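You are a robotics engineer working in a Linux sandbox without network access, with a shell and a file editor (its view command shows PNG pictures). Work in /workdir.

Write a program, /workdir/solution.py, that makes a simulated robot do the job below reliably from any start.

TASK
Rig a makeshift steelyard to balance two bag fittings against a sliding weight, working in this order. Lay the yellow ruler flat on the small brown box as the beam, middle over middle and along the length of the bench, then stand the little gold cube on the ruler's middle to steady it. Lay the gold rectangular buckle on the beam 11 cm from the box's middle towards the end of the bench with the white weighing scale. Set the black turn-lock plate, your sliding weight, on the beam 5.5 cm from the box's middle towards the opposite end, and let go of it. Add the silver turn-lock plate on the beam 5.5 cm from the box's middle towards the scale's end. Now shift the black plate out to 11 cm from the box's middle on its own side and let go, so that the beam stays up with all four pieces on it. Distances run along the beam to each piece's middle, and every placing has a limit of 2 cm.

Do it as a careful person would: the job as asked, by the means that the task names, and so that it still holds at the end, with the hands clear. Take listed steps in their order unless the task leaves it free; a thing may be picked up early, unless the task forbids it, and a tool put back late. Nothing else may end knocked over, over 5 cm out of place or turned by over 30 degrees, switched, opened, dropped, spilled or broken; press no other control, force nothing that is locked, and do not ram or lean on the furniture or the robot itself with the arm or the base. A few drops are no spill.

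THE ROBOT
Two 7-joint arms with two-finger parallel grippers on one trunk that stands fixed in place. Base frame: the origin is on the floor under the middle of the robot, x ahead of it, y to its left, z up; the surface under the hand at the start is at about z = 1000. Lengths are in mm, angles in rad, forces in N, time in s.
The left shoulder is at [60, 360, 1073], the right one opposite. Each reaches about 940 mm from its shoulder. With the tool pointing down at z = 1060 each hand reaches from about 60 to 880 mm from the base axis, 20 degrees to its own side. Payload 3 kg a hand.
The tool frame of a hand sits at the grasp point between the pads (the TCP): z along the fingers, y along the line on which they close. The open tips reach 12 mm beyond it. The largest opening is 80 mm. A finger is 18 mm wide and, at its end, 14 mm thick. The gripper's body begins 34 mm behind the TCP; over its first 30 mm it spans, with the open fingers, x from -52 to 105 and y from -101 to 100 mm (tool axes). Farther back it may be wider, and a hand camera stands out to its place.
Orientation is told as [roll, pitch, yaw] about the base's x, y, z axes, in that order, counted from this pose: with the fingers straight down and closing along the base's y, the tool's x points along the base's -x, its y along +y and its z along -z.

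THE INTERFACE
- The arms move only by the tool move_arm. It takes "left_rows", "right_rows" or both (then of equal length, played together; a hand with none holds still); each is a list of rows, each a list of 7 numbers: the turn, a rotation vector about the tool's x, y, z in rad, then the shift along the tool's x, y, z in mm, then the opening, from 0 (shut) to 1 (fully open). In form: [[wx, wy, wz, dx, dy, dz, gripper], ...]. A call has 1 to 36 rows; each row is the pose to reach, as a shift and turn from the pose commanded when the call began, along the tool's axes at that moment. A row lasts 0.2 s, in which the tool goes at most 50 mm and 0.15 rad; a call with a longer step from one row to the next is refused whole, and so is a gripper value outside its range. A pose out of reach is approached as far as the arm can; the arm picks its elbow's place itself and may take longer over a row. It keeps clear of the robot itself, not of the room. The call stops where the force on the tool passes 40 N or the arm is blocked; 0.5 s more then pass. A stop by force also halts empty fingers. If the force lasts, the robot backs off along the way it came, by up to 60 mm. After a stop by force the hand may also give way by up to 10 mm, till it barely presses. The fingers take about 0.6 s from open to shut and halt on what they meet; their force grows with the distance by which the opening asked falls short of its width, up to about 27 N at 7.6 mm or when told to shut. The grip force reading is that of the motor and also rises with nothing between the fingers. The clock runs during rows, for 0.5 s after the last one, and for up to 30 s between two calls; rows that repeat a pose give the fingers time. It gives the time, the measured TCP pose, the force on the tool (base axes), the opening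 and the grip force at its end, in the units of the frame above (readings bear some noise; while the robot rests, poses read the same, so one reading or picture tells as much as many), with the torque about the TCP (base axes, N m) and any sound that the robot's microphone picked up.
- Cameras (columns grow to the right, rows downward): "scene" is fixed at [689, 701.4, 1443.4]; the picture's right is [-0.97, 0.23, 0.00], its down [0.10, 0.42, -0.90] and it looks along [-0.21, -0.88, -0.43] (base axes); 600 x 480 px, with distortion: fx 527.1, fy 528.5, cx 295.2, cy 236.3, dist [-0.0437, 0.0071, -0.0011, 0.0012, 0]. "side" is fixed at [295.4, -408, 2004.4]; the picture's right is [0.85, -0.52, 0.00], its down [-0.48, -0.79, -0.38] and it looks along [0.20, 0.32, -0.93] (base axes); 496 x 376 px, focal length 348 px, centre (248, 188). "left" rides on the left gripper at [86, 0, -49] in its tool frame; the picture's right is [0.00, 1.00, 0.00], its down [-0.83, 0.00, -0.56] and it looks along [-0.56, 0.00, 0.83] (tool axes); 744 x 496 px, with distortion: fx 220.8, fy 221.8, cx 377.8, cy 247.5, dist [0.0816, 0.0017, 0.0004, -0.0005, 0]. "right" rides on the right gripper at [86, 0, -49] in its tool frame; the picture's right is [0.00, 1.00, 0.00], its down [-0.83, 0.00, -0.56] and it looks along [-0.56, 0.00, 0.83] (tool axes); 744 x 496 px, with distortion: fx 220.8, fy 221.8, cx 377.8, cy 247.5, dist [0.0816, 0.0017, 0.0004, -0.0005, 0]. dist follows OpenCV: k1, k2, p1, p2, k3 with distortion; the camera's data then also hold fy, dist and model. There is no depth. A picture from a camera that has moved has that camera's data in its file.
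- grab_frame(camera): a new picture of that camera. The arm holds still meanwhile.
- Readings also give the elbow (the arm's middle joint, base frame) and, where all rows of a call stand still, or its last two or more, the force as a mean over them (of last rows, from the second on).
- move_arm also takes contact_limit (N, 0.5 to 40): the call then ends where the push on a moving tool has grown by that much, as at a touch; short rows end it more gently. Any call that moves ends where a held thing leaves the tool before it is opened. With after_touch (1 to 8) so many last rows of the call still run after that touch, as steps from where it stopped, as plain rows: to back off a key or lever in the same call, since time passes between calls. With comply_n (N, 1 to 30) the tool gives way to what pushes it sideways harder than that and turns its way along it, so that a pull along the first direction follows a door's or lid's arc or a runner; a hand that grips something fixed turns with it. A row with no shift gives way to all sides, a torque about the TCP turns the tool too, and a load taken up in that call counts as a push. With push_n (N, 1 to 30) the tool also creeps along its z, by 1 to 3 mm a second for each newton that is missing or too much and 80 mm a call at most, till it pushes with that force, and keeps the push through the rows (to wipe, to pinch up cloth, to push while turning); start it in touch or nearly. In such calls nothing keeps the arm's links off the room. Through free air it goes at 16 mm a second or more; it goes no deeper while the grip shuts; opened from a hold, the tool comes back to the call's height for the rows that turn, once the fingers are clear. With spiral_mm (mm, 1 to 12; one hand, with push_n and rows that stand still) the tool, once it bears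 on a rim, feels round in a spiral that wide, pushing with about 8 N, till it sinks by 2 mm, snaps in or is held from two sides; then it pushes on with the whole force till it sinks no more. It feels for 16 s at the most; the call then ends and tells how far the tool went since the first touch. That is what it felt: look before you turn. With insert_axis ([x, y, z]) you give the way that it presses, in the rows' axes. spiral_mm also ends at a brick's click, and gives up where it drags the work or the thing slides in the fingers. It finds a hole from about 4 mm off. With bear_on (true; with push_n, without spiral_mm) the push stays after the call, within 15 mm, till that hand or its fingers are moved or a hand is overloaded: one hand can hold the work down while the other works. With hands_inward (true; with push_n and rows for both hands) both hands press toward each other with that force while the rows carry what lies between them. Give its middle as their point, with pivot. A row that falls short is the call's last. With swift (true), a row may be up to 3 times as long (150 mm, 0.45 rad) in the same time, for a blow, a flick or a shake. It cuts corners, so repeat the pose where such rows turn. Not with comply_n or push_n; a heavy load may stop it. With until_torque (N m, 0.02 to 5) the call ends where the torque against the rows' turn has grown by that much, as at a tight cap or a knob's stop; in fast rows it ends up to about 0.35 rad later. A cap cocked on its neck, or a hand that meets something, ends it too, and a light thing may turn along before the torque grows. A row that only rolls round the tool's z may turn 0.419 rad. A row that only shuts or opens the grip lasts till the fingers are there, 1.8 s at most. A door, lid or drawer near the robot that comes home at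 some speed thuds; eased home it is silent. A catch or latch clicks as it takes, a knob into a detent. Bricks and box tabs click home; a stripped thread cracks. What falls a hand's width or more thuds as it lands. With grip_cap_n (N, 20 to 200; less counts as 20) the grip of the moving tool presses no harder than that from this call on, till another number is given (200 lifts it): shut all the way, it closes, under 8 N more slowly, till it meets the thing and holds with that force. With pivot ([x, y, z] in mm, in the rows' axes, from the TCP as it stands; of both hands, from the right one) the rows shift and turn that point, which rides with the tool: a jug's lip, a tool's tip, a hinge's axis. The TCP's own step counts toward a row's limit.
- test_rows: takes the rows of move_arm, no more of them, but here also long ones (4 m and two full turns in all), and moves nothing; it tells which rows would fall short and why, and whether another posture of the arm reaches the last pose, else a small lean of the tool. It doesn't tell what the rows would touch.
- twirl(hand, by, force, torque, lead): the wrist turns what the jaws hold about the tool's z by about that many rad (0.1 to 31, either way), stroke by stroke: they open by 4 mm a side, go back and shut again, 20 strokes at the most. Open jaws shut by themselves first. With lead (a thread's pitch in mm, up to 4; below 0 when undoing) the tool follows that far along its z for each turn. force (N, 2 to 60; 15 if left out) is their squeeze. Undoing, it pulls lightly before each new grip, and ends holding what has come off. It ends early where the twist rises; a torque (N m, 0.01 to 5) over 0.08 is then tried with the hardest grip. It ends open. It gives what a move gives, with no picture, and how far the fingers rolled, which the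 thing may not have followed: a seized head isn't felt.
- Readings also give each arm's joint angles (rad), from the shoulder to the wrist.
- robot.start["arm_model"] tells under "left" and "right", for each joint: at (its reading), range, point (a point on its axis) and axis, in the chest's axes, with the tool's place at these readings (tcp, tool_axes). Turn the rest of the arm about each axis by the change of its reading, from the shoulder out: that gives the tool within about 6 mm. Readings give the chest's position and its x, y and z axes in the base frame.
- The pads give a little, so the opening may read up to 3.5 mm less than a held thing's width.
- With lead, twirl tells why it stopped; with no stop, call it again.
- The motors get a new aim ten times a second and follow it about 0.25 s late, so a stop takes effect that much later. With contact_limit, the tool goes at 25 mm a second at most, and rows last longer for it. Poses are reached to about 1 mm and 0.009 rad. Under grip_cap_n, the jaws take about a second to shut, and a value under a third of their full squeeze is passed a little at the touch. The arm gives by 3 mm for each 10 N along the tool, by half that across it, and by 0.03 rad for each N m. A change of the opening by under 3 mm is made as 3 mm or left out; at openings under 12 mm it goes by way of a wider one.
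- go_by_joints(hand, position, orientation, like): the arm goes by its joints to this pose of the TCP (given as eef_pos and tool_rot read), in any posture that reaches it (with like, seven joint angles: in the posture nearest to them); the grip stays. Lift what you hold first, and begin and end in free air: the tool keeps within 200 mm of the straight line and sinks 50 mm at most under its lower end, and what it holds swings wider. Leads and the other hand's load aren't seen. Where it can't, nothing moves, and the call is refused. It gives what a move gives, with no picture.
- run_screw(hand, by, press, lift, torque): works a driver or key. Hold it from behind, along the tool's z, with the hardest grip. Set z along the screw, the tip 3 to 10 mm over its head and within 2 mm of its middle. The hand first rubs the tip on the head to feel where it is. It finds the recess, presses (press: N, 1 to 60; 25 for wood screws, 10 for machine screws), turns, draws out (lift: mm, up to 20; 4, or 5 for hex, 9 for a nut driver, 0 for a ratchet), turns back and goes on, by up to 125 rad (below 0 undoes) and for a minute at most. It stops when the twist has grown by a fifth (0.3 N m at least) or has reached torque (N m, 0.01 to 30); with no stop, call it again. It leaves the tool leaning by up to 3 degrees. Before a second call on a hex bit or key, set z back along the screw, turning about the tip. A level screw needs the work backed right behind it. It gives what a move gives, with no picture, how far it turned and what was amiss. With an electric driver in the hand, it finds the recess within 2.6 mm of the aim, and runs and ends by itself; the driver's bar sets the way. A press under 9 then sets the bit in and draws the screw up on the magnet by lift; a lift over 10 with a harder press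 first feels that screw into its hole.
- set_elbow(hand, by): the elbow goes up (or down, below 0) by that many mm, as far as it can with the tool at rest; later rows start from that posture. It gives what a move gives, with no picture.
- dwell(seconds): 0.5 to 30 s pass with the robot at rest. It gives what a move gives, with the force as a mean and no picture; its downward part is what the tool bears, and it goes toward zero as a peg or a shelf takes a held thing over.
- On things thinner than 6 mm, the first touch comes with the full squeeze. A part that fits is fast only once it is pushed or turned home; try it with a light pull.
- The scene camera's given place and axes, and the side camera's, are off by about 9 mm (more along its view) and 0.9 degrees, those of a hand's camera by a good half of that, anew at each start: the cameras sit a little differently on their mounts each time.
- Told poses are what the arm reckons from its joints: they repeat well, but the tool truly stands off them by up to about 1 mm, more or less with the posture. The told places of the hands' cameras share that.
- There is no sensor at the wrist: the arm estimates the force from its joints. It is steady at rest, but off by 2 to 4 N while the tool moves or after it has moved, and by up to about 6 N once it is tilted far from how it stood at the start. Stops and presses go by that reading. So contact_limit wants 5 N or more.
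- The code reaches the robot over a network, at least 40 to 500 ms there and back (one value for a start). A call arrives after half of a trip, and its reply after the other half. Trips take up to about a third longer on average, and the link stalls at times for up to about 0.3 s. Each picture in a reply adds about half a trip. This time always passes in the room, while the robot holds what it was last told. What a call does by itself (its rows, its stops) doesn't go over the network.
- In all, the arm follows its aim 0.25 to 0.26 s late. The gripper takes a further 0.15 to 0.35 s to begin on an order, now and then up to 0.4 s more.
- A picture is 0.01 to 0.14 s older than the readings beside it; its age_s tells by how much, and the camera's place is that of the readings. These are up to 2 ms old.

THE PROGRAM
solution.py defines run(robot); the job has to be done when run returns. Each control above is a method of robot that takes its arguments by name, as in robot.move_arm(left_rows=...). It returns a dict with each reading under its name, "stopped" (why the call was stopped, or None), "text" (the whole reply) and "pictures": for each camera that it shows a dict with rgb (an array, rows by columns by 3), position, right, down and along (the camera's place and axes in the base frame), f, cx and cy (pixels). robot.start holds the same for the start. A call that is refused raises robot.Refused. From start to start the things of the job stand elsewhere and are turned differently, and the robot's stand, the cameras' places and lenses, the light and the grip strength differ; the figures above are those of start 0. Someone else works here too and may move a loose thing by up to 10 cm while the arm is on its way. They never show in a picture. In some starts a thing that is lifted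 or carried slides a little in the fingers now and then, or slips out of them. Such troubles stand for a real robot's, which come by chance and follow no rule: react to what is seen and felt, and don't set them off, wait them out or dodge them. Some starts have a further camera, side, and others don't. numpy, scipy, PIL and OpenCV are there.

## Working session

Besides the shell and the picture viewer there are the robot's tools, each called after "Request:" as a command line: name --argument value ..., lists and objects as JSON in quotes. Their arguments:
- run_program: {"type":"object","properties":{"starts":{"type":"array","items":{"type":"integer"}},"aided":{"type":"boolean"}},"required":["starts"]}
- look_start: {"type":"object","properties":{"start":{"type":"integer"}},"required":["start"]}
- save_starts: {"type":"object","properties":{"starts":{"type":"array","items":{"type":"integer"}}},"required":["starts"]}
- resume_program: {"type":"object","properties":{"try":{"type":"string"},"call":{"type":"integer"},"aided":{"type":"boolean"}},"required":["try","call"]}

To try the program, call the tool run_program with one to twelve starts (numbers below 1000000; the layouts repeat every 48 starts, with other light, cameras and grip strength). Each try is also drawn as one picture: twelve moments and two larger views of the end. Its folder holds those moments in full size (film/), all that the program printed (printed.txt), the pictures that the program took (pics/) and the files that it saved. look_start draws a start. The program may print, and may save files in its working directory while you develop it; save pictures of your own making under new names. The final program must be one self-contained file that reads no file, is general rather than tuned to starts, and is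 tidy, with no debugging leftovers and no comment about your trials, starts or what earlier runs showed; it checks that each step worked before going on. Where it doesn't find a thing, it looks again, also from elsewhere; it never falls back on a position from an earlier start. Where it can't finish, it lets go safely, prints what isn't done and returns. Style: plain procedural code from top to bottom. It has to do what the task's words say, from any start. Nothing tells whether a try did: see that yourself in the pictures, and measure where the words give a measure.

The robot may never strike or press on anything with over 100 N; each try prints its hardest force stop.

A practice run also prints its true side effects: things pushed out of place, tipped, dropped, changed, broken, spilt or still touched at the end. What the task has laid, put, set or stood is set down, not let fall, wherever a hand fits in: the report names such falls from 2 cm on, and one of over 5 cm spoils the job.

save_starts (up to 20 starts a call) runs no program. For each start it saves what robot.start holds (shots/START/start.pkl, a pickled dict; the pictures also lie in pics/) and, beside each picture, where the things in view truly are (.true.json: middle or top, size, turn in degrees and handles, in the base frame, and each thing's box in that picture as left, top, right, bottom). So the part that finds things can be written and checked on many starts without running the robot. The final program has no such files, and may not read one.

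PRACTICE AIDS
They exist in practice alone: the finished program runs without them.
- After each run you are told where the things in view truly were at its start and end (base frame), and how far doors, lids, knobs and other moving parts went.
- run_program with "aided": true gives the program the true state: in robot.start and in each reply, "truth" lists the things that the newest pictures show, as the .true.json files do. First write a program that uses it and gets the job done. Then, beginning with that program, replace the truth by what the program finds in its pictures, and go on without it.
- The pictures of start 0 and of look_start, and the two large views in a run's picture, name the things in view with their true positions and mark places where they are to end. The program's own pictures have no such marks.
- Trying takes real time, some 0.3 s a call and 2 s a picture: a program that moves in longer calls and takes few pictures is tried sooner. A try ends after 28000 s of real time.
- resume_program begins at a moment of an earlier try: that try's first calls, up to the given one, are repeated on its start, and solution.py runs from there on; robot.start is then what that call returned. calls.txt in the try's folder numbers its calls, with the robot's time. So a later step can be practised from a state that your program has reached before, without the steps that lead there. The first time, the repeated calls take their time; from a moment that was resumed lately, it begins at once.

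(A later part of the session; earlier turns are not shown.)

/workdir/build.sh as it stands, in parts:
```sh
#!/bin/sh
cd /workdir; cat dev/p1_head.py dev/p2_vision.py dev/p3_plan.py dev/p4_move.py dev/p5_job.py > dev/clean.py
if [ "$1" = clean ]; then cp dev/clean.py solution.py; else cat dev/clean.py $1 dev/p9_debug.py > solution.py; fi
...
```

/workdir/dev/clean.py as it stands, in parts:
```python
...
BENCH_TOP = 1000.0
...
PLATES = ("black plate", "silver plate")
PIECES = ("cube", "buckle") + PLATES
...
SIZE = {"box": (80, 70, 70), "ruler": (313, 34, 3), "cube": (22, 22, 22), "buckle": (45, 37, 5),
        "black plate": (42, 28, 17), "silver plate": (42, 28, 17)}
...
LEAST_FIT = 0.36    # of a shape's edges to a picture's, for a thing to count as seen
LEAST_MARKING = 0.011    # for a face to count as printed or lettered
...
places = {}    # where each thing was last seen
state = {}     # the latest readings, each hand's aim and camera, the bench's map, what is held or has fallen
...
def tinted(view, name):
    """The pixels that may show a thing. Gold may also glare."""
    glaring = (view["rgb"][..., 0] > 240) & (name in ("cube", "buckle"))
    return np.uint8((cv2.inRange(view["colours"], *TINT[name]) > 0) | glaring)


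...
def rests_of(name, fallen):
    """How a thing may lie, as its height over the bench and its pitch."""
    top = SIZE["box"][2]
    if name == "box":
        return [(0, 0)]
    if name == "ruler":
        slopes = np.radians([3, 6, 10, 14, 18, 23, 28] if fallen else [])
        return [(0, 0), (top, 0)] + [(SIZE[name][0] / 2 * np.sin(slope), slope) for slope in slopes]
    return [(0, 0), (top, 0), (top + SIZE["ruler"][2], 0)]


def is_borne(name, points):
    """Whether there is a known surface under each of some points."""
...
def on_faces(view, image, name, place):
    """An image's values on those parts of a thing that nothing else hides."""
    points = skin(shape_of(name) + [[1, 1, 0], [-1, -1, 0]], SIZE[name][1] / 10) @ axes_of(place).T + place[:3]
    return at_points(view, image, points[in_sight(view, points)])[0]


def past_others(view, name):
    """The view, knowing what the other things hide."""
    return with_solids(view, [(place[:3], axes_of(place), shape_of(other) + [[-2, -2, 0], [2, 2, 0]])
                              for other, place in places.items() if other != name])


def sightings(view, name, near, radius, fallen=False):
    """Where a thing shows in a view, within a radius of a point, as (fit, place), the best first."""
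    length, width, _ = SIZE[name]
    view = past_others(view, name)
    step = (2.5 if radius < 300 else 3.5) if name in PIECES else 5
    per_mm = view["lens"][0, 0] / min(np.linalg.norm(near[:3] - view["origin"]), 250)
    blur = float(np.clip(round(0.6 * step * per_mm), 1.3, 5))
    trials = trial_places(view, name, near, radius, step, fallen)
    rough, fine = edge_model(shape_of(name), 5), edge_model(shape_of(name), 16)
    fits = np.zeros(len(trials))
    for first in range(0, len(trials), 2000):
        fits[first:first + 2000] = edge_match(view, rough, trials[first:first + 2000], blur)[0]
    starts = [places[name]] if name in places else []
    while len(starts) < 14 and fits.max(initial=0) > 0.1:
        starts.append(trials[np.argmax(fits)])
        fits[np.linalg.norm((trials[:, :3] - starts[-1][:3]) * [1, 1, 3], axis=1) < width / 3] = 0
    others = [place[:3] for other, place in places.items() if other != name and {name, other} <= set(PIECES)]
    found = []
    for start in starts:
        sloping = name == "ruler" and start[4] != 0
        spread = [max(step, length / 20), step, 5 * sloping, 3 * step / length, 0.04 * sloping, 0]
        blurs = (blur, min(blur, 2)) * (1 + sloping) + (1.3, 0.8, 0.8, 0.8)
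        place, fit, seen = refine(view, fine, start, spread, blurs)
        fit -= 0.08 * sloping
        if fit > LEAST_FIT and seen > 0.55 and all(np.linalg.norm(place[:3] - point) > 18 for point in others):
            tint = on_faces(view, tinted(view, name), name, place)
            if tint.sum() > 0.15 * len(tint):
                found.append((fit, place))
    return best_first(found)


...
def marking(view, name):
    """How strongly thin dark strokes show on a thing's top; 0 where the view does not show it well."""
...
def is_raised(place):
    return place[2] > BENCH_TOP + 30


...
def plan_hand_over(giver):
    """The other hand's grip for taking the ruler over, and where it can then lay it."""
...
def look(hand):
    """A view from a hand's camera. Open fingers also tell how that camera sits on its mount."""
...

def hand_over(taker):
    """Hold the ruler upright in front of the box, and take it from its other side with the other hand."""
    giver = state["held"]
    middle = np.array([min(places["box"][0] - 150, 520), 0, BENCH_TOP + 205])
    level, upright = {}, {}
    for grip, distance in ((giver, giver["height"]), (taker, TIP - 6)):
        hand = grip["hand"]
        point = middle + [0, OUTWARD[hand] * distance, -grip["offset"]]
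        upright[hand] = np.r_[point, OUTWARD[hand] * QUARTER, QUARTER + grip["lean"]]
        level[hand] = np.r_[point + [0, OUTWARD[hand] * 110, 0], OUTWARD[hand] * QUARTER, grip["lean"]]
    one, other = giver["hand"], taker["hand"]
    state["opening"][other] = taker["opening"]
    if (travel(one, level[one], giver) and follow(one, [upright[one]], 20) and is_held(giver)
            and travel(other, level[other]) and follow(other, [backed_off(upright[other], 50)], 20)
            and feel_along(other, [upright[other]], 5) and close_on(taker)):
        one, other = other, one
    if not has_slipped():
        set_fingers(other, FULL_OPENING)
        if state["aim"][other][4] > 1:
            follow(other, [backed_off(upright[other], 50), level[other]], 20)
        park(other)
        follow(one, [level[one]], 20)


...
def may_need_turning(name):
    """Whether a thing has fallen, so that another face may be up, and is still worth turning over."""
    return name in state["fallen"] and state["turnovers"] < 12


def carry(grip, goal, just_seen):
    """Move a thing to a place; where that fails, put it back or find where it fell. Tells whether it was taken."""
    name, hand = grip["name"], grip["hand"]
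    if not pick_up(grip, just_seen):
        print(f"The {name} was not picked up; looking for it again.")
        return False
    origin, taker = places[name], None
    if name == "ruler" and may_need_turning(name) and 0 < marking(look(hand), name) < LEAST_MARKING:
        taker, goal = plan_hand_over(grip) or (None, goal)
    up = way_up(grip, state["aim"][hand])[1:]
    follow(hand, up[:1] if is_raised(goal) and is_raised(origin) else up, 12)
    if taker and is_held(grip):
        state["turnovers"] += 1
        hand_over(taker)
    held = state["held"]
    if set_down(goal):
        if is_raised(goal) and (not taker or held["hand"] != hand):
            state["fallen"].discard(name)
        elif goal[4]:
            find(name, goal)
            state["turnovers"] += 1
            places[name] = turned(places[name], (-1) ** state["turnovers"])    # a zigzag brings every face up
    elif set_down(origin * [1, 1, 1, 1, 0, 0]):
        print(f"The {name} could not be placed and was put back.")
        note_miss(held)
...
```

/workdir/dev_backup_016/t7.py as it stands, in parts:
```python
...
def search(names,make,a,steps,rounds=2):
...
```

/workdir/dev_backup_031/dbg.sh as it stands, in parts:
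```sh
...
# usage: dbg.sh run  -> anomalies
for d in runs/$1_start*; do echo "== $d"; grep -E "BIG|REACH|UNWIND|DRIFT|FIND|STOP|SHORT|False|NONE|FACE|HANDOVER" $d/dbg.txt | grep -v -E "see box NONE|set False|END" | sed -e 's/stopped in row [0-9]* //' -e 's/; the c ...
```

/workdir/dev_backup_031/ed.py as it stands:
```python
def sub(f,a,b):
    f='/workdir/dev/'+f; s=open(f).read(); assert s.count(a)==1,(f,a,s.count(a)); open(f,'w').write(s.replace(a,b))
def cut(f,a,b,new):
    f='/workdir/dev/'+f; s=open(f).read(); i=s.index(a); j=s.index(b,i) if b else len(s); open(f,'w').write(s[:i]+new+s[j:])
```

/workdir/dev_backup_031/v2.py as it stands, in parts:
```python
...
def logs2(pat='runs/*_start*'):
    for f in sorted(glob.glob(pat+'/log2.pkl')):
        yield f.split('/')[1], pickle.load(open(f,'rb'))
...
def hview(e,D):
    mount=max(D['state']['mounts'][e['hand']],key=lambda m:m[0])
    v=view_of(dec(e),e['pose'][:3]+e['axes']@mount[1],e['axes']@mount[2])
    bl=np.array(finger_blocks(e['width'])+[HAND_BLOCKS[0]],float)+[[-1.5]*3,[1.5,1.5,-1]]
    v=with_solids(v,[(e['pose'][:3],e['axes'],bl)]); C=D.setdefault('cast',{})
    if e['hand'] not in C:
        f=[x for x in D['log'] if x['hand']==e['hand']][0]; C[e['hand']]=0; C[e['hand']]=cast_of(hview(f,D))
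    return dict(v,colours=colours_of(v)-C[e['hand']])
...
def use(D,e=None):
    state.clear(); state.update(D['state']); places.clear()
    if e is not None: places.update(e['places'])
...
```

View /workdir/v/m.png

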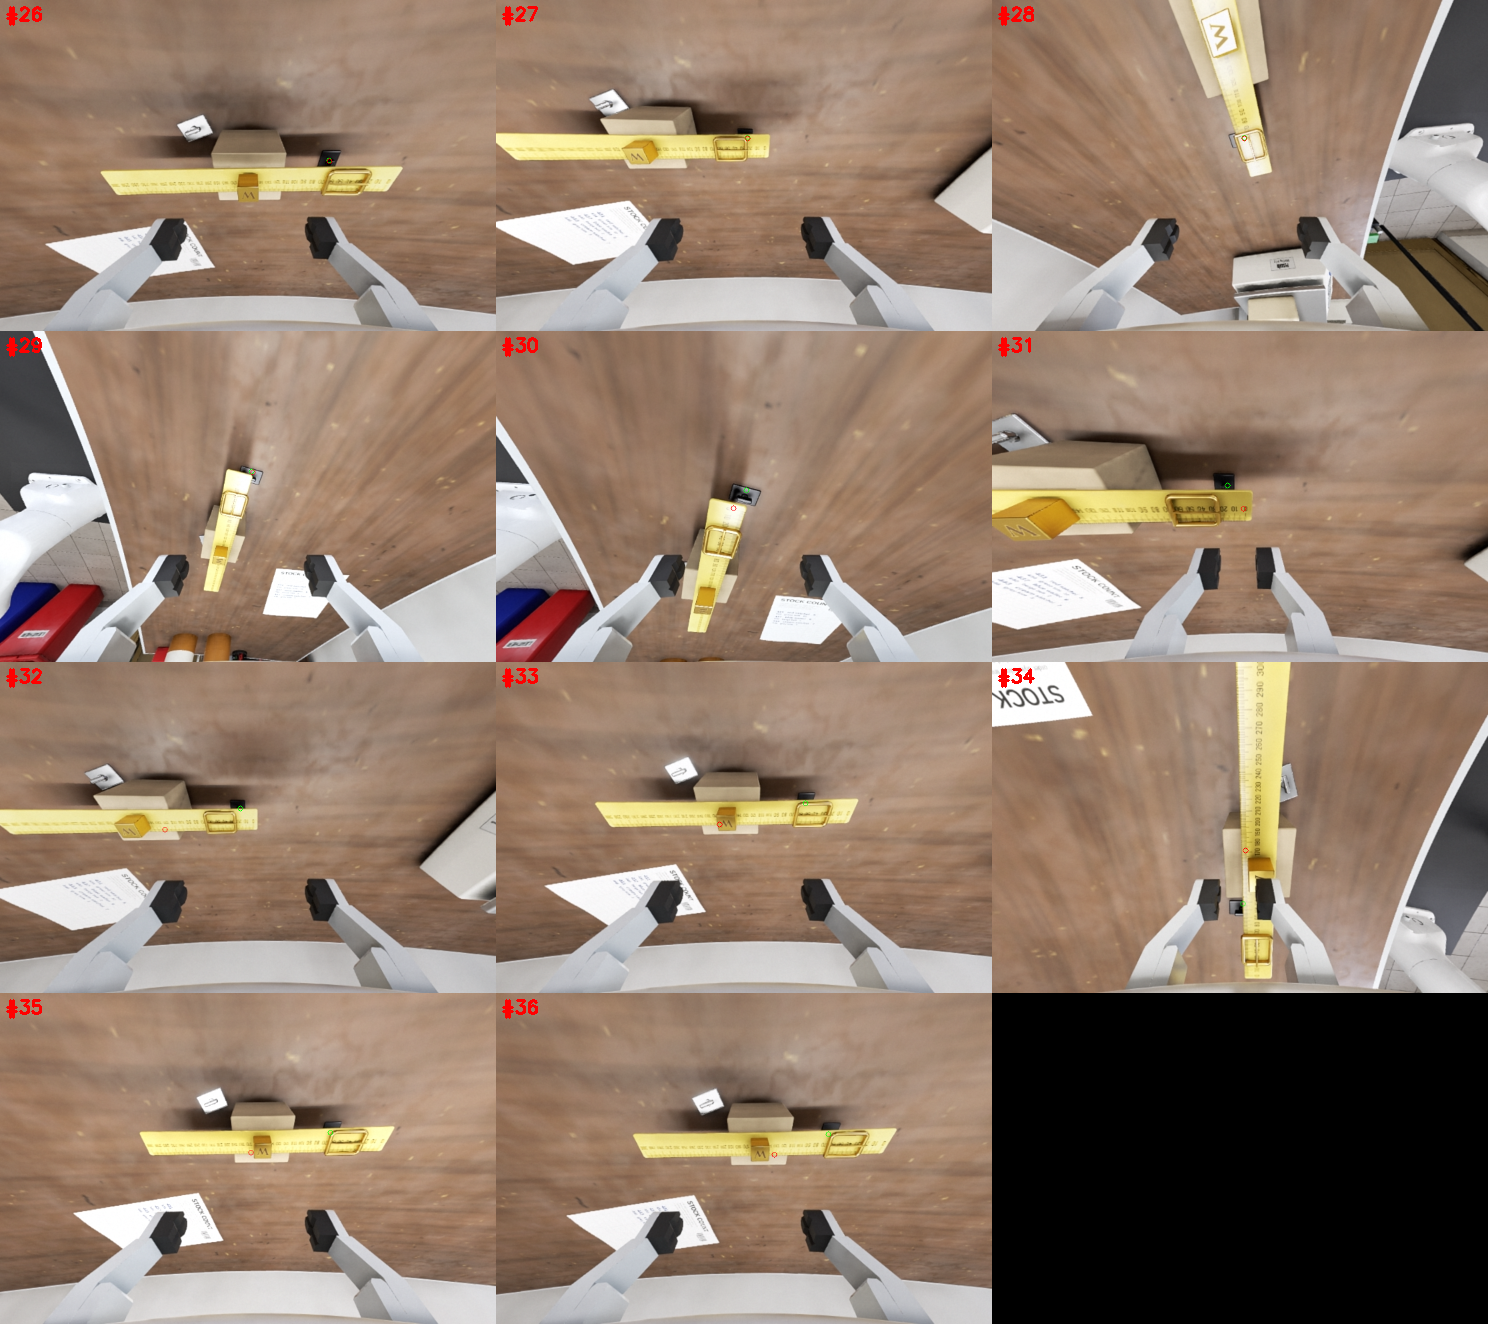

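```bash
cd /workdir && cat dev/v2.py; sed -n 1,40p dev/t30.py
```

```text
import sys, time, pickle, glob; sys.path.insert(0,'dev')
from tools import *
for f in ('p1_head','p2_vision','p3_plan','p4_move'): exec(open(f'/workdir/dev/{f}.py').read())
np.set_printoptions(precision=1,suppress=True,linewidth=200)
def logs2(pat='runs/*_start*'):
    for f in sorted(glob.glob(pat+'/log2.pkl')):
        yield f.split('/')[1], pickle.load(open(f,'rb'))
def dec(e):
    p = dict(e['pic']); p['rgb'] = cv2.imdecode(p['rgb'], 1); return p
def P6(t): return np.r_[t[:4],0,0]
def hview(e,D):
    mount=max(D['state']['mounts'][e['hand']],key=lambda m:m[0])
    v=view_of(dec(e),e['pose'][:3]+e['axes']@mount[1],e['axes']@mount[2])
    bl=np.array(finger_blocks(e['width'])+[HAND_BLOCKS[0]],float)+[[-1.5]*3,[1.5,1.5,-1]]
    v=with_solids(v,[(e['pose'][:3],e['axes'],bl)]); C=D.setdefault('cast',{})
    if e['hand'] not in C:
        f=[x for x in D['log'] if x['hand']==e['hand']][0]; C[e['hand']]=0; C[e['hand']]=cast_of(hview(f,D))
    return dict(v,colours=colours_of(v)-C[e['hand']])
def nsurvey(D): return sum(e['tag']==['survey'] for e in D['log'])
def use(D,e=None):
    state.clear(); state.update(D['state']); places.clear()
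    if e is not None: places.update(e['places'])
def err(n,p,t):
    return np.r_[(p[:3]-t[:3])@turn_z(t[3]),np.degrees(nearest_angle(p[3]-t[3],0,QUARTER if n=='cube' else np.pi))]
def draw(v,items,crop=None,z=2,half=150):
    im=np.clip(v['rgb'],0,255).astype(np.uint8).copy(); im=cv2.resize(im,None,fx=z,fy=z,interpolation=cv2.INTER_CUBIC)
    for n,p,c in items:
        P=edge_model(shape_of(n),40)[0].reshape(-1,3)@axes_of(p).T+p[:3]; q=(P-v['origin'])@v['axes']@v['lens'].T; q=q[q[:,2]>5]; q=q[:,:2]/q[:,2:]
        for x,y in q: 
            x,y=int(z*(x+.5)),int(z*(y+.5))
            if 0<=x<im.shape[1] and 0<=y<im.shape[0]: im[y,x]=c
    if crop is not None:
        q=(crop[:3]-v['origin'])@v['axes']@v['lens'].T; x,y=(z*q[:2]/q[2]).astype(int); x=np.clip(x,half,im.shape[1]-half); y=np.clip(y,half,im.shape[0]-half); im=im[y-half:y+half,x-half:x+half]
    return im
def getD(run): return pickle.load(open(f'runs/{run}/log2.pkl','rb'))
exec(open('/workdir/dev/v2.py').read())
ims=[]
for run in ('028_start128','028_start120','028_start132'):
    D=getD(run); L=D['log']
    i=[i for i,e in enumerate(L) if e['tag']==['set_down']][0]
    for e in (L[i-1],L[i]):
        use(D,e); v=hview(e,D); ims.append(cv2.resize(np.clip(v['rgb'],0,255).astype(np.uint8),None,fx=.6,fy=.6))
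cv2.imwrite('v/t30.png',np.vstack([np.hstack(ims[0::2]),np.hstack(ims[1::2])])[...,::-1])
```

```bash
cd /workdir && cat > dev/t31.py <<'EOF'
exec(open('/workdir/dev/v2.py').read())
np.set_printoptions(precision=2)
R={}
for run,D in list(logs2('runs/04[01]_start*'))+list(logs2('runs/02[89]_start*')):
    L=D['log']
    for i,e in enumerate(L[:-1]):
        if e['tag']==['survey']: continue
        nxt=L[i+1]['places']; v=None
        for n in PIECES:
            if n in e['places'] and not np.array_equal(nxt[n],e['places'][n]) and n in e['truth'] and e['tag'][0] in ('find','inspect_beam'):
                use(D,e); v=v or hview(e,D); p=nxt[n]
                t=on_faces(past_others(v,n),tinted(v,n),n,p)
                ok=np.linalg.norm(p[:3]-e['truth'][n][:3])<8
                if len(t): R.setdefault((n,bool(is_raised(p)),ok),[]).append(t.mean())
for k in sorted(R): print(k,len(R[k]),np.percentile(R[k],[0,2,5,25,50,100]))
EOF
time python dev/t31.py
```

```text
('black plate', False, np.True_) 47 [0.78 0.78 0.79 0.88 0.95 1.  ]
('black plate', True, np.False_) 21 [0.3  0.39 0.53 0.55 0.57 0.7 ]
('black plate', True, np.True_) 107 [0.63 0.69 0.72 0.78 0.8  0.9 ]
('buckle', False, np.True_) 50 [0.34 0.35 0.5  0.76 0.9  1.  ]
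('buckle', True, np.True_) 170 [0.71 0.77 0.83 0.93 0.98 1.  ]
('cube', False, np.True_) 35 [0.22 0.22 0.24 0.52 0.71 0.97]
('cube', True, np.True_) 242 [0.86 0.96 0.98 1.   1.   1.  ]
('silver plate', False, np.True_) 30 [0.98 0.99 0.99 1.   1.   1.  ]
('silver plate', True, np.True_) 48 [0.88 0.88 0.89 0.91 0.91 0.99]
real	0m39.544s
user	0m37.216s
sys	0m5.538s
```

```bash
cd /workdir && python - <<'EOF'
import glob,re,numpy as np
np.set_printoptions(precision=2)
R={}
for f in glob.glob('runs/04[01]_start*/dbg.txt')+glob.glob('runs/02[689]_start*/dbg.txt'):
    for l in open(f):
        m=re.search(r'see (cube|buckle|black plate|silver plate) \((-?\d+) (-?\d+) (\d+) .*err (-?\d+) (-?\d+) (-?\d+) .*fit ([\d.]+)',l)
        if m:
            ok=max(abs(int(m[i])) for i in (5,6,7))<10
            R.setdefault((m[1],int(m[4])>1030,ok),[]).append(float(m[8]))
            if not ok and '220' not in f: print(f,l[:120])
for k in sorted(R): print(k,len(R[k]),np.percentile(R[k],[0,1,2,5,25,50,75,100]))
EOF
```

```text
runs/041_start214/dbg.txt  429.8      #41 see silver plate (636 64 1073 y396) err -96 -87 73 a68 BIG fit 0.45 0.6s

runs/041_start212/dbg.txt  319.2      #28 see black plate (672 9 1070 y138) err -3 -71 70 a47 BIG fit 0.61 1.5s

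runs/026_start9/dbg.txt  238.6      #21 see black plate (652 -32 1070 y91) err -14 95 70 a2 BIG fit 0.41 1.5s

('black plate', False, True) 150 [0.36 0.39 0.4  0.47 0.55 0.62 0.67 0.75]
('black plate', True, False) 24 [0.37 0.37 0.37 0.37 0.38 0.39 0.41 0.61]
('black plate', True, True) 228 [0.42 0.55 0.57 0.62 0.7  0.74 0.76 0.84]
('buckle', False, True) 164 [0.36 0.44 0.48 0.53 0.59 0.64 0.69 0.8 ]
('buckle', True, True) 248 [0.39 0.4  0.4  0.42 0.46 0.49 0.52 0.61]
('cube', False, True) 165 [0.37 0.43 0.46 0.48 0.52 0.57 0.61 0.71]
('cube', True, True) 337 [0.49 0.54 0.55 0.58 0.62 0.64 0.67 0.73]
('silver plate', False, True) 138 [0.44 0.46 0.48 0.49 0.57 0.63 0.68 0.78]
('silver plate', True, False) 1 [0.45 0.45 0.45 0.45 0.45 0.45 0.45 0.45]
('silver plate', True, True) 107 [0.52 0.54 0.55 0.55 0.61 0.63 0.66 0.75]
```

```bash
cd /workdir && python - <<'EOF'
exec(open('dev/ed.py').read())
sub('p2_vision.py','''    if name == "box":
        return [(0, 0)]
    if name == "ruler":
        slopes = np.radians([3, 6, 10, 14, 18, 23, 28] if fallen else [])
        return [(0, 0), (top, 0)] + [(SIZE[name][0] / 2 * np.sin(slope), slope) for slope in slopes]
''','''    if name == "ruler":
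        slopes = np.radians([3, 6, 10, 14, 18, 23, 28] if fallen else [])
        return [(0, 0), (top, 0)] + [(SIZE[name][0] / 2 * np.sin(slope), slope) for slope in slopes]
    if name == "box" or name in places and not is_raised(places[name]) and name not in state["fallen"]:
        return [(0, 0)]
''')
sub('p2_vision.py','''def sightings(view''','''def is_credible(view, name, place, fit):
    """Whether a place fits well enough, is not another piece's, and has the thing's colour."""
    others = [spot[:3] for other, spot in places.items() if other != name and {name, other} <= set(PIECES)]
    if fit < LEAST_FIT or any(np.linalg.norm(place[:3] - point) < 18 for point in others):
        return False
    if name in PLATES and is_raised(place) and (fit < LEAST_FIT + 0.12 or not is_borne(name, place[None, :3])[0]):
        return False    # glare on the box or the beam can look like a plate
    tint = on_faces(view, tinted(view, name), name, place)
    return tint.sum() > 0.15 * len(tint)


def sightings(view''')
sub('p2_vision.py','''    others = [place[:3] for other, place in places.items() if other != name and {name, other} <= set(PIECES)]
    found = []
''','''    found = []
''')
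sub('p2_vision.py','''        if fit > LEAST_FIT and seen > 0.55 and all(np.linalg.norm(place[:3] - point) > 18 for point in others):
            tint = on_faces(view, tinted(view, name), name, place)
            if tint.sum() > 0.15 * len(tint):
                found.append((fit, place))
''','''        if seen > 0.55 and is_credible(view, name, place, fit):
            found.append((fit, place))
''')
sub('p5_job.py','''"""Hold the ruler upright in front of the box, and take''','''"""Hold the ruler upright well over the bench, and take''')
sub('p5_job.py','''np.array([min(places["box"][0] - 150, 520), 0, BENCH_TOP + 205])''','''np.array([min(state["front"][0] + 200, 620), 0, BENCH_TOP + 250])''')
sub('p5_job.py','''    if name == "ruler" and may_need_turning(name) and 0 < marking(look(hand), name) < LEAST_MARKING:
        taker, goal = plan_hand_over(grip) or (None, goal)
''','''    face_down = name == "ruler" and may_need_turning(name) and 0 < marking(look(hand), name) < LEAST_MARKING
    state["turnovers"] += face_down
    # Only a square grip near the ruler's middle is firm enough to turn it over; else it goes on the box first.
    if face_down and not origin[4] and abs(grip["offset"]) <= 40:
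        taker, goal = plan_hand_over(grip) or (None, goal)
''')
sub('p5_job.py','''        state["turnovers"] += 1
        hand_over(taker)''','''        hand_over(taker)''')
sub('p5_job.py','''(not taker or held["hand"] != hand)''','''(not face_down or held["hand"] != hand)''')
EOF
cat > dev/p8_flip.py <<'EOF'

# test: turn the ruler over first, then let the program put it right
_survey0 = survey
def survey():
    _survey0()
    state["fallen"] |= {"ruler"}
    _mark = globals()["marking"]
    def fake(view, name):
        r = _mark(view, name)
        if name == "ruler" and not state.get("faked"): return 0.001
        return r
    globals()["marking"] = fake
_ho = hand_over
def hand_over(taker):
    _ho(taker)
    if not state.get("faked"): state["faked"] = state["again"] = True
_open0 = open_steps
def open_steps():
    if state.get("again") and "ruler" not in state["fallen"]:
        state["again"] = False; state["fallen"].add("ruler")
    return _open0()
EOF
./build.sh dev/p8_flip.py; awk 'length>120' dev/clean.py
```

```text
1325 solution.py
```

Request:
run_program --starts '[218,212,216,219,220,202,205,217]' --aided true

```text
start 218: the program ran to its end; ended at 483 s after 188 calls; force stops 0; side effects: none; picture: runs/042_start218/film.png
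truly, at the start (base frame, mm): ruler middle [510.0, -340.0, 1001.0], turned -90.0 degrees; small brown box middle [670.0, 50.0, 1035.0], turned -90.0 degrees; letter die middle [495.0, -95.0, 1011.0], turned -91.0 degrees; buckle middle [658.0, 211.0, 1002.0], turned 11.0 degrees; turn-lock plate middle [590.0, 300.0, 1008.0], turned -90.0 degrees; turn-lock plate middle [510.0, 60.0, 1008.0], turned -90.0 degrees; counting scale tare key middle [553.0, 588.0, 1050.0], slid to -0.0 (shut 0.0, open 2.0); sample key middle [553.0, 616.0, 1050.0], slid to -0.0 (shut 0.0, open 2.0)
truly, at the end (base frame, mm): ruler middle [670.0, 51.0, 1071.0], turned -89.0 degrees; small brown box middle [670.0, 50.0, 1035.0], turned -90.0 degrees; letter die middle [669.0, 51.0, 1084.0], turned -88.0 degrees; buckle middle [667.0, 160.0, 1075.0], turned 90.0 degrees; turn-lock plate middle [674.0, -61.0, 1081.0], turned -89.0 degrees; turn-lock plate middle [670.0, 106.0, 1081.0], turned -89.0 degrees; parcel tape roll middle [620.0, -700.0, 1072.0], turned 91.0 degrees; parcel tape roll middle [620.0, -700.0, 1024.0], turned 37.0 degrees; zip stop box middle [735.0, 700.0, 1126.0], turned -93.0 degrees; counting scale pan middle [708.0, 720.0, 1099.0], slid to 0.5 (shut -2.0, open 12.0); counting scale middle [680.0, 720.0, 1040.0], turned -90.0 degrees; small tape roll middle [550.0, -871.0, 1081.0], turned -90.0 degrees
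truly, parts that move: counting scale tare key slides from 0 (shut) to 2 (open) mm: -0 at the start, -0 to -0 on the way, -0 at the end; sample key slides from 0 (shut) to 2 (open) mm: -0 at the start, -0 to -0 on the way, -0 at the end; counting scale pan slides from -2 (shut) to 12 (open) mm: 0.5 at the start, 0.5 to 0.5 on the way, 0.5 at the end
The ruler fell from the fingers; looking for it.
The buckle was not picked up; looking for it again.
Done: the beam is up with all four pieces in their places.

start 212: the program ran to its end; ended at 527 s after 191 calls; force stops 0; side effects: none; picture: runs/042_start212/film.png
truly, at the start (base frame, mm): ruler middle [583.0, -241.0, 1001.0], turned -90.0 degrees; small brown box middle [720.0, 0.0, 1035.0], turned -90.0 degrees; letter die middle [808.0, -298.0, 1011.0], turned -100.0 degrees; buckle middle [554.0, 173.0, 1002.0], turned 164.0 degrees; turn-lock plate middle [640.0, 250.0, 1008.0], turned -90.0 degrees; turn-lock plate middle [560.0, 10.0, 1008.0], turned -90.0 degrees; counting scale tare key middle [603.0, 538.0, 1050.0], slid to -0.0 (shut 0.0, open 2.0); sample key middle [603.0, 566.0, 1050.0], slid to -0.0 (shut 0.0, open 2.0)
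truly, at the end (base frame, mm): ruler middle [720.0, 5.0, 1071.0], turned -90.0 degrees; small brown box middle [720.0, 0.0, 1035.0], turned -90.0 degrees; letter die middle [722.0, 1.0, 1084.0], turned -90.0 degrees; buckle middle [720.0, 112.0, 1075.0], turned 90.0 degrees; turn-lock plate middle [721.0, -110.0, 1081.0], turned -90.0 degrees; turn-lock plate middle [722.0, 56.0, 1081.0], turned -90.0 degrees; parcel tape roll middle [670.0, -750.0, 1072.0], turned 91.0 degrees; parcel tape roll middle [670.0, -750.0, 1024.0], turned 37.0 degrees
truly, parts that move: counting scale tare key slides from 0 (shut) to 2 (open) mm: -0 at the start, -0 to -0 on the way, -0 at the end; sample key slides from 0 (shut) to 2 (open) mm: -0 at the start, -0 to -0 on the way, -0 at the end; counting scale pan slides from -2 (shut) to 12 (open) mm: 0.5 at the start, 0.5 to 0.5 on the way, 0.5 at the end
The ruler was not picked up; looking for it again.
Done: the beam is up with all four pieces in their places.

start 216: the program ran to its end; ended at 491 s after 191 calls; force stops 0; side effects: none; picture: runs/042_start216/film.png
truly, at the start (base frame, mm): ruler middle [678.0, -176.0, 1001.0], turned -90.0 degrees; small brown box middle [570.0, 0.0, 1035.0], turned -90.0 degrees; letter die middle [433.0, -178.0, 1011.0], turned -19.0 degrees; buckle middle [669.0, 199.0, 1002.0], turned -127.0 degrees; turn-lock plate middle [490.0, 250.0, 1008.0], turned -90.0 degrees; turn-lock plate middle [410.0, 10.0, 1008.0], turned -90.0 degrees; order sheet middle [870.0, -270.0, 1000.0], its own corners [[792.0, -435.0, 1000.0], [999.0, -398.0, 1000.0], [948.0, -106.0, 1000.0], [741.0, -142.0, 1000.0]], 100% lying open; counting scale tare key middle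 [453.0, 538.0, 1050.0], slid to -0.0 (shut 0.0, open 2.0); sample key middle [453.0, 566.0, 1050.0], slid to -0.0 (shut 0.0, open 2.0)
truly, at the end (base frame, mm): ruler middle [570.0, 1.0, 1071.0], turned -89.0 degrees; small brown box middle [570.0, 0.0, 1035.0], turned -90.0 degrees; letter die middle [572.0, -2.0, 1084.0], turned 1.0 degrees; buckle middle [567.0, 109.0, 1075.0], turned -89.0 degrees; turn-lock plate middle [574.0, -112.0, 1081.0], turned -89.0 degrees; turn-lock plate middle [570.0, 56.0, 1081.0], turned -89.0 degrees; counting scale tare key middle [453.0, 538.0, 1050.0], slid to -0.0 (shut 0.0, open 2.0); sample key middle [453.0, 566.0, 1050.0], slid to -0.0 (shut 0.0, open 2.0); eyelet box middle [635.0, 650.0, 1170.0], turned -87.0 degrees; zip stop box middle [635.0, 650.0, 1126.0], turned -93.0 degrees; counting scale pan middle [608.0, 670.0, 1099.0], slid to 0.5 (shut -2.0, open 12.0); parcel tape roll middle [520.0, -750.0, 1072.0], turned 91.0 degrees; counting scale middle [580.0, 670.0, 1040.0], turned -90.0 degrees; parcel tape roll middle [520.0, -750.0, 1024.0], turned 37.0 degrees; parcel tape roll middle [671.0, -721.0, 1072.0], turned -71.0 degrees; lid middle [670.0, -830.0, 1222.0], turned -90.0 degrees
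truly, parts that move: counting scale tare key slides from 0 (shut) to 2 (open) mm: -0 at the start, -0 to -0 on the way, -0 at the end; sample key slides from 0 (shut) to 2 (open) mm: -0 at the start, -0 to -0 on the way, -0 at the end; counting scale pan slides from -2 (shut) to 12 (open) mm: 0.5 at the start, 0.5 to 0.5 on the way, 0.5 at the end
The ruler was not picked up; looking for it again.
The cube was not picked up; looking for it again.
Done: the beam is up with all four pieces in their places.

start 219: the program ran to its end; ended at 508 s after 181 calls; force stops 0; side effects: none; picture: runs/042_start219/film.png
truly, at the start (base frame, mm): ruler middle [586.0, -412.0, 1001.0], turned -90.0 degrees; small brown box middle [720.0, 50.0, 1035.0], turned -90.0 degrees; letter die middle [805.0, -162.0, 1011.0], turned -163.0 degrees; buckle middle [739.0, 144.0, 1002.0], turned 101.0 degrees; turn-lock plate middle [640.0, 300.0, 1008.0], turned -90.0 degrees; turn-lock plate middle [560.0, 60.0, 1008.0], turned -90.0 degrees; counting scale tare key middle [603.0, 588.0, 1050.0], slid to -0.0 (shut 0.0, open 2.0)
truly, at the end (base frame, mm): ruler middle [721.0, 52.0, 1071.0], turned 90.0 degrees; small brown box middle [720.0, 50.0, 1035.0], turned -90.0 degrees; letter die middle [723.0, 50.0, 1084.0], turned -90.0 degrees; buckle middle [721.0, 159.0, 1075.0], turned 90.0 degrees; turn-lock plate middle [721.0, -60.0, 1081.0], turned -90.0 degrees; turn-lock plate middle [721.0, 105.0, 1081.0], turned -90.0 degrees; parcel tape roll middle [670.0, -700.0, 1072.0], turned 91.0 degrees; parcel tape roll middle [670.0, -700.0, 1024.0], turned 37.0 degrees
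truly, parts that move: counting scale tare key slides from 0 (shut) to 2 (open) mm: -0 at the start, -0 to -0 on the way, -0 at the end; sample key slides from 0 (shut) to 2 (open) mm: -0 at the start, -0 to -0 on the way, -0 at the end; counting scale pan slides from -2 (shut) to 12 (open) mm: 0.5 at the start, 0.5 to 0.5 on the way, 0.5 at the end
Done: the beam is up with all four pieces in their places.

start 220: the program ran to its end; ended at 498 s after 192 calls; force stops 0; side effects: none; picture: runs/042_start220/film.png
truly, at the start (base frame, mm): ruler middle [481.0, -135.0, 1001.0], turned -90.0 degrees; small brown box middle [570.0, -100.0, 1035.0], turned -90.0 degrees; letter die middle [416.0, -181.0, 1011.0], turned -161.0 degrees; buckle middle [644.0, 139.0, 1002.0], turned 177.0 degrees; turn-lock plate middle [490.0, 150.0, 1008.0], turned -90.0 degrees; turn-lock plate middle [410.0, -90.0, 1008.0], turned -90.0 degrees; order sheet middle [870.0, -370.0, 1000.0], its own corners [[792.0, -534.0, 1000.0], [999.0, -498.0, 1000.0], [948.0, -206.0, 1000.0], [741.0, -242.0, 1000.0]], 100% lying open; counting scale tare key middle [453.0, 438.0, 1050.0], slid to -0.0 (shut 0.0, open 2.0); sample key middle [453.0, 466.0, 1050.0], slid to -0.0 (shut 0.0, open 2.0); eyelet box middle [635.0, 550.0, 1170.0], turned -87.0 degrees
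truly, at the end (base frame, mm): ruler middle [568.0, -99.0, 1071.0], turned -90.0 degrees; small brown box middle [570.0, -100.0, 1035.0], turned -90.0 degrees; letter die middle [569.0, -101.0, 1084.0], turned -90.0 degrees; buckle middle [568.0, 11.0, 1075.0], turned 90.0 degrees; turn-lock plate middle [570.0, -210.0, 1081.0], turned -90.0 degrees; turn-lock plate middle [569.0, -47.0, 1081.0], turned -90.0 degrees; eyelet box middle [635.0, 550.0, 1170.0], turned -87.0 degrees; counting scale pan middle [608.0, 570.0, 1099.0], slid to 0.5 (shut -2.0, open 12.0); zip stop box middle [635.0, 550.0, 1126.0], turned -93.0 degrees; counting scale middle [580.0, 570.0, 1040.0], turned -90.0 degrees; parcel tape roll middle [520.0, -850.0, 1072.0], turned 91.0 degrees; parcel tape roll middle [520.0, -850.0, 1024.0], turned 37.0 degrees
truly, parts that move: counting scale tare key slides from 0 (shut) to 2 (open) mm: -0 at the start, -0 to -0 on the way, -0 at the end; sample key slides from 0 (shut) to 2 (open) mm: -0 at the start, -0 to -0 on the way, -0 at the end; counting scale pan slides from -2 (shut) to 12 (open) mm: 0.5 at the start, 0.5 to 0.5 on the way, 0.5 at the end
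Done: the beam is up with all four pieces in their places.

start 202: the program ran to its end; ended at 450 s after 170 calls; force stops 0; side effects: none; picture: runs/042_start202/film.png
truly, at the start (base frame, mm): ruler middle [660.0, -241.0, 1001.0], turned -90.0 degrees; small brown box middle [720.0, 0.0, 1035.0], turned -90.0 degrees; letter die middle [612.0, -364.0, 1011.0], turned -142.0 degrees; buckle middle [548.0, -50.0, 1002.0], turned 169.0 degrees; turn-lock plate middle [640.0, 250.0, 1008.0], turned -90.0 degrees; turn-lock plate middle [560.0, 10.0, 1008.0], turned -90.0 degrees
truly, at the end (base frame, mm): ruler middle [720.0, 1.0, 1071.0], turned -90.0 degrees; small brown box middle [721.0, 0.0, 1035.0], turned -90.0 degrees; letter die middle [721.0, 0.0, 1084.0], turned -90.0 degrees; buckle middle [719.0, 110.0, 1075.0], turned -90.0 degrees; turn-lock plate middle [721.0, -112.0, 1081.0], turned -90.0 degrees; turn-lock plate middle [719.0, 56.0, 1081.0], turned -89.0 degrees; counting scale tare key middle [603.0, 538.0, 1050.0], slid to -0.0 (shut 0.0, open 2.0); sample key middle [603.0, 566.0, 1050.0], slid to -0.0 (shut 0.0, open 2.0); parcel tape roll middle [670.0, -750.0, 1072.0], turned 91.0 degrees; eyelet box middle [785.0, 650.0, 1170.0], turned -87.0 degrees; counting scale pan middle [758.0, 670.0, 1099.0], slid to 0.5 (shut -2.0, open 12.0); zip stop box middle [785.0, 650.0, 1126.0], turned -93.0 degrees; parcel tape roll middle [670.0, -750.0, 1024.0], turned 37.0 degrees
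truly, parts that move: counting scale tare key slides from 0 (shut) to 2 (open) mm: -0 at the start, -0 to -0 on the way, -0 at the end; sample key slides from 0 (shut) to 2 (open) mm: -0 at the start, -0 to -0 on the way, -0 at the end; counting scale pan slides from -2 (shut) to 12 (open) mm: 0.5 at the start, 0.5 to 0.5 on the way, 0.5 at the end
The ruler fell from the fingers; looking for it.
Done: the beam is up with all four pieces in their places.

start 205: the program ran to its end; ended at 551 s after 231 calls; force stops 0; side effects: none; picture: runs/042_start205/film.png
truly, at the start (base frame, mm): ruler middle [750.0, -194.0, 1001.0], turned -90.0 degrees; small brown box middle [620.0, 0.0, 1035.0], turned -90.0 degrees; letter die middle [711.0, -395.0, 1011.0], turned 140.0 degrees; buckle middle [584.0, -95.0, 1002.0], turned -58.0 degrees; turn-lock plate middle [540.0, 250.0, 1008.0], turned -90.0 degrees; turn-lock plate middle [460.0, 10.0, 1008.0], turned -90.0 degrees; parcel tape roll middle [721.0, -721.0, 1072.0], turned -71.0 degrees; parcel tape roll middle [570.0, -750.0, 1072.0], turned 91.0 degrees; counting scale tare key middle [503.0, 538.0, 1050.0], slid to -0.0 (shut 0.0, open 2.0)
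truly, at the end (base frame, mm): ruler middle [622.0, -1.0, 1071.0], turned -90.0 degrees; small brown box middle [620.0, 0.0, 1035.0], turned -90.0 degrees; letter die middle [623.0, 1.0, 1084.0], turned -180.0 degrees; buckle middle [623.0, 113.0, 1075.0], turned -90.0 degrees; turn-lock plate middle [625.0, -110.0, 1081.0], turned -90.0 degrees; turn-lock plate middle [623.0, 58.0, 1081.0], turned -90.0 degrees; eyelet box middle [685.0, 650.0, 1170.0], turned -87.0 degrees; zip stop box middle [685.0, 650.0, 1126.0], turned -93.0 degrees; counting scale pan middle [658.0, 670.0, 1099.0], slid to 0.5 (shut -2.0, open 12.0); parcel tape roll middle [570.0, -750.0, 1072.0], turned 91.0 degrees; counting scale middle [630.0, 670.0, 1040.0], turned -90.0 degrees; parcel tape roll middle [570.0, -750.0, 1024.0], turned 37.0 degrees; parcel tape roll middle [721.0, -721.0, 1072.0], turned -71.0 degrees
truly, parts that move: counting scale tare key slides from 0 (shut) to 2 (open) mm: -0 at the start, -0 to -0 on the way, -0 at the end; sample key slides from 0 (shut) to 2 (open) mm: -0 at the start, -0 to -0 on the way, -0 at the end; counting scale pan slides from -2 (shut) to 12 (open) mm: 0.5 at the start, 0.5 to 0.5 on the way, 0.5 at the end
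The buckle was not picked up; looking for it again.
The ruler fell from the fingers; looking for it.
The ruler fell from the fingers; looking for it.
Done: the beam is up with all four pieces in their places.

start 217: the program ran to its end; ended at 439 s after 169 calls; force stops 0; side effects: none; picture: runs/042_start217/film.png
truly, at the start (base frame, mm): ruler middle [721.0, -301.0, 1001.0], turned -90.0 degrees; small brown box middle [670.0, 100.0, 1035.0], turned -90.0 degrees; letter die middle [488.0, -161.0, 1011.0], turned 119.0 degrees; buckle middle [556.0, 279.0, 1002.0], turned 96.0 degrees; turn-lock plate middle [590.0, 350.0, 1008.0], turned -90.0 degrees; turn-lock plate middle [510.0, 110.0, 1008.0], turned -90.0 degrees; counting scale tare key middle [553.0, 638.0, 1050.0], slid to -0.0 (shut 0.0, open 2.0)
truly, at the end (base frame, mm): ruler middle [672.0, 101.0, 1071.0], turned -90.0 degrees; small brown box middle [670.0, 100.0, 1035.0], turned -90.0 degrees; letter die middle [675.0, 101.0, 1084.0], turned -180.0 degrees; buckle middle [670.0, 211.0, 1075.0], turned 90.0 degrees; turn-lock plate middle [673.0, -8.0, 1081.0], turned -90.0 degrees; turn-lock plate middle [672.0, 157.0, 1081.0], turned -90.0 degrees; parcel tape roll middle [620.0, -650.0, 1072.0], turned 91.0 degrees; parcel tape roll middle [620.0, -650.0, 1024.0], turned 37.0 degrees; small tape roll middle [550.0, -821.0, 1081.0], turned -90.0 degrees; eyelet box middle [735.0, 750.0, 1170.0], turned -87.0 degrees; lid middle [770.0, -730.0, 1222.0], turned -90.0 degrees; tape stand middle [550.0, -830.0, 1057.0], turned -90.0 degrees; zip stop box middle [735.0, 750.0, 1126.0], turned -93.0 degrees; counting scale pan middle [708.0, 770.0, 1099.0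], slid to 0.5 (shut -2.0, open 12.0); parcel tape roll middle [771.0, -621.0, 1072.0], turned -71.0 degrees
truly, parts that move: counting scale tare key slides from 0 (shut) to 2 (open) mm: -0 at the start, -0 to -0 on the way, -0 at the end; sample key slides from 0 (shut) to 2 (open) mm: -0 at the start, -0 to -0 on the way, -0 at the end; counting scale pan slides from -2 (shut) to 12 (open) mm: 0.5 at the start, 0.5 to 0.5 on the way, 0.5 at the end
Done: the beam is up with all four pieces in their places.
```

```bash
cd /workdir && for d in runs/042_*; do echo "== $d"; grep -E "HANDOVER|REACH|STOP|SHORT|mark ruler|FIND ruler|release ruler|refused" $d/dbg.txt | sed -e 's/stopped in row [0-9]* //' -e 's/; the commanded.*//' -e 's/  */ /g' | cut -c1-135; done
```

```text
== runs/042_start202
 82.2 mark ruler 0.0312
 111.9 release ruler (660 -242 1000 y90) err 41 -240 -93 a-31 TILT 90 BIG ruler tilt 90.0
 113.5 release ruler (660 -242 1000 y90) err 40 -240 -93 a36 TILT 90 BIG ruler tilt 90.0
 131.3 HANDOVER left [ 620. 157. 1280. -1.6 179. 1282. ]
 146.7 release ruler (720 -2 1071 y90) err 0 2 5 a0 TILT 178 ruler tilt 178.0
 182.9 mark ruler 0.0034
 184.5 STOP (right hand): the held thing left the tool
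 190.3 TRAVEL SHORT right [ 637.9 -101.3 1093.5 -0.99 0. ] [ 620. -122.8 1250. -1.57 0. ]
 190.3 HANDOVER right [ 640. -95. 1000. -0.7 1. 1005. ]
 193.8 FIND ruler [ 638. -101. 1094.] true [ 640 -95 1000 1]
 247.5 mark ruler 0.0523
 255.5 release ruler (720 0 1071 y270) err 0 -1 0 a0 ruler tilt 1.0
== runs/042_start205
 137.2 mark ruler 0.0699
 147.6 STOP (right hand): the held thing left the tool
 150.6 HANDOVER right [ 528. 106. 1005. 1.6 140. 1019. ]
 153.2 FIND ruler [ 591. -32. 1250.] true [ 517 107 1000 180]
 203.2 mark ruler 0.0013
 205.2 STOP (left hand): the held thing left the tool
 211.6 TRAVEL SHORT left [ 582.3 121.3 1092.7 1.25 0. ] [ 590.09 122.5 1250. 1.57 0. ]
 211.6 HANDOVER left [ 579. 121. 1000. -2. 180. 1001.]
 215.2 FIND ruler [ 582. 121. 1093.] true [ 579 121 1000 180]
 249.5 mark ruler 0.0015
 271.5 release ruler (580 122 1000 y65) err -9 121 -92 a11 TILT 90 BIG ruler tilt 90.0
 273.4 release ruler (580 122 1000 y65) err -10 121 -92 a23 TILT 90 BIG ruler tilt 90.0
 291.1 HANDOVER right [ 590. -79. 1201. 1.6 0. 1203. ]
 303.0 release ruler (621 1 1071 y90) err -1 -2 -3 a0 ruler tilt 0.0
 341.4 mark ruler 0.0734
 345.2 release ruler (622 1 1071 y90) err 0 2 1 a0 ruler tilt 0.0
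== runs/042_start212
 85.6 FIND ruler [ 583. -240. 1000.] true [ 620 -183 1000 0]
 122.2 mark ruler 0.0410
 153.2 release ruler (619 -182 1000 y89) err -1 -180 -97 a-40 TILT 90 BIG ruler tilt 90.0
 154.8 release ruler (619 -182 1000 y89) err -1 -180 -97 a-25 TILT 90 BIG ruler tilt 90.0
 176.2 HANDOVER left [ 621. 154. 1281. -1.6 180. 1283. ]
 188.8 release ruler (721 -1 1071 y89) err 0 -2 -3 a0 TILT 180 ruler tilt 180.0
 243.6 mark ruler 0.0023
 270.5 release ruler (721 1 1070 y89) err 101 0 -23 a78 TILT 90 BIG ruler tilt 90.0
 273.0 release ruler (721 1 1070 y89) err 101 0 -23 a77 TILT 90 BIG ruler tilt 90.0
 291.3 HANDOVER right [ 620. -161. 1277. 1.6 1. 1281. ]
 302.2 release ruler (720 0 1071 y89) err 0 -5 1 a0 ruler tilt 1.0
== runs/042_start216
 82.1 FIND ruler [ 672. -177. 1000.] true [ 650 -98 1000 0]
 117.9 mark ruler 0.0638
 143.6 release ruler (650 -99 1000 y88) err 163 -97 -94 a-22 TILT 90 BIG ruler tilt 90.0
 145.7 release ruler (650 -99 1000 y88) err 164 -97 -94 a-51 TILT 90 BIG ruler tilt 90.0
 162.9 HANDOVER left [ 486. 76. 1198. -1.6 179. 1201. ]
 174.7 release ruler (569 0 1071 y91) err 2 -1 0 a0 TILT 179 ruler tilt 179.0
 219.9 mark ruler 0.0014
 247.6 release ruler (567 1 1070 y91) err 80 0 -23 a-40 TILT 90 BIG ruler tilt 90.0
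 249.6 release ruler (567 1 1070 y91) err 80 0 -23 a-18 TILT 90 BIG ruler tilt 90.0
 263.8 HANDOVER right [ 488. -77. 1201. 1.6 0. 1203. ]
 273.8 release ruler (569 0 1071 y91) err -1 -1 -2 a0 ruler tilt 1.0
== runs/042_start217
 86.6 mark ruler 0.0512
 117.8 release ruler (721 -303 1000 y90) err 100 -302 -92 a60 TILT 90 BIG ruler tilt 90.0
 119.4 release ruler (721 -303 1000 y90) err 100 -302 -92 a70 TILT 90 BIG ruler tilt 90.0
 137.6 HANDOVER left [ 621. 77. 1200. -1.6 179. 1203. ]
 149.6 release ruler (671 102 1071 y90) err -1 2 -3 a0 TILT 179 ruler tilt 179.0
 203.3 mark ruler 0.0021
 233.0 release ruler (672 100 1070 y90) err 51 98 -23 a80 TILT 90 BIG ruler tilt 90.0
 234.6 release ruler (672 100 1070 y90) err 51 98 -23 a18 TILT 90 BIG ruler tilt 90.0
 249.6 HANDOVER right [ 620. -159. 1280. 1.6 0. 1282. ]
 260.4 release ruler (670 100 1071 y90) err -2 -1 -3 a0 ruler tilt 0.0
== runs/042_start218
 127.2 mark ruler 0.0503
 155.9 release ruler (510 -340 1000 y89) err -109 -339 -94 a63 TILT 90 BIG ruler tilt 90.0
 157.4 release ruler (510 -340 1000 y89) err -109 -339 -94 a64 TILT 90 BIG ruler tilt 90.0
 174.8 HANDOVER left [ 620. 76. 1202. -1.6 180. 1203. ]
 186.8 release ruler (670 50 1071 y90) err 1 2 -2 a1 TILT 180 ruler tilt 180.0
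 230.4 mark ruler 0.0041
 239.1 STOP (left hand): the held thing left the tool
 241.1 TRAVEL SHORT left [ 619. 121.9 1249.6 1.57 -0.01] [ 620. 122.5 1250. 1.57 0. ]
 241.1 HANDOVER left [ 612. 120. 1000. -1.6 3. 1003. ]
 244.6 FIND ruler [ 619. 122. 1250.] true [ 612 120 1000 0]
 283.1 mark ruler 0.0682
 290.1 release ruler (669 49 1071 y90) err -1 -2 0 a-1 ruler tilt 1.0
== runs/042_start219
 133.1 mark ruler 0.0343
 155.8 release ruler (585 -413 1000 y89) err -34 -411 -95 a-72 TILT 90 BIG ruler tilt 90.0
 158.0 release ruler (585 -413 1000 y89) err -35 -410 -95 a-77 TILT 90 BIG ruler tilt 90.0
 172.9 HANDOVER left [ 620. 116. 1239. 1.6 180. 1241. ]
 185.2 release ruler (721 51 1071 y89) err 0 -2 -1 a1 TILT 180 ruler tilt 180.0
 231.7 mark ruler 0.0040
 261.0 release ruler (721 53 1070 y89) err 101 51 -23 a-58 TILT 90 BIG ruler tilt 90.0
 263.2 release ruler (721 53 1070 y89) err 101 51 -23 a-31 TILT 90 BIG ruler tilt 90.0
 281.1 HANDOVER right [ 620. -157. 1280. -1.6 0. 1282. ]
 292.0 release ruler (720 50 1071 y89) err -1 -2 -2 a0 ruler tilt 0.0
== runs/042_start220
 87.4 mark ruler 0.0285
 94.5 release ruler (570 -100 1071 y90) err 0 -1 0 a0 ruler tilt 0.0
 122.9 mark ruler 0.0429
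 152.9 release ruler (570 -100 1070 y89) err 30 -99 -22 a76 TILT 90 BIG ruler tilt 90.0
 155.3 release ruler (570 -100 1070 y89) err 30 -99 -22 a75 TILT 90 BIG ruler tilt 90.0
 173.0 HANDOVER left [ 540. 76. 1201. -1.6 180. 1203. ]
 183.2 release ruler (570 -100 1071 y90) err 1 3 -3 a0 TILT 179 ruler tilt 179.0
 226.9 mark ruler 0.0022
 255.9 release ruler (569 -104 1070 y89) err 28 -102 -24 a-19 TILT 90 BIG ruler tilt 90.0
 258.0 release ruler (569 -104 1070 y89) err 29 -102 -23 a45 TILT 90 BIG ruler tilt 90.0
 272.4 HANDOVER left [ 540. 74. 1198. 1.6 1. 1201. ]
 282.8 release ruler (570 -100 1071 y90) err 2 -1 0 a0 ruler tilt 0.0
```

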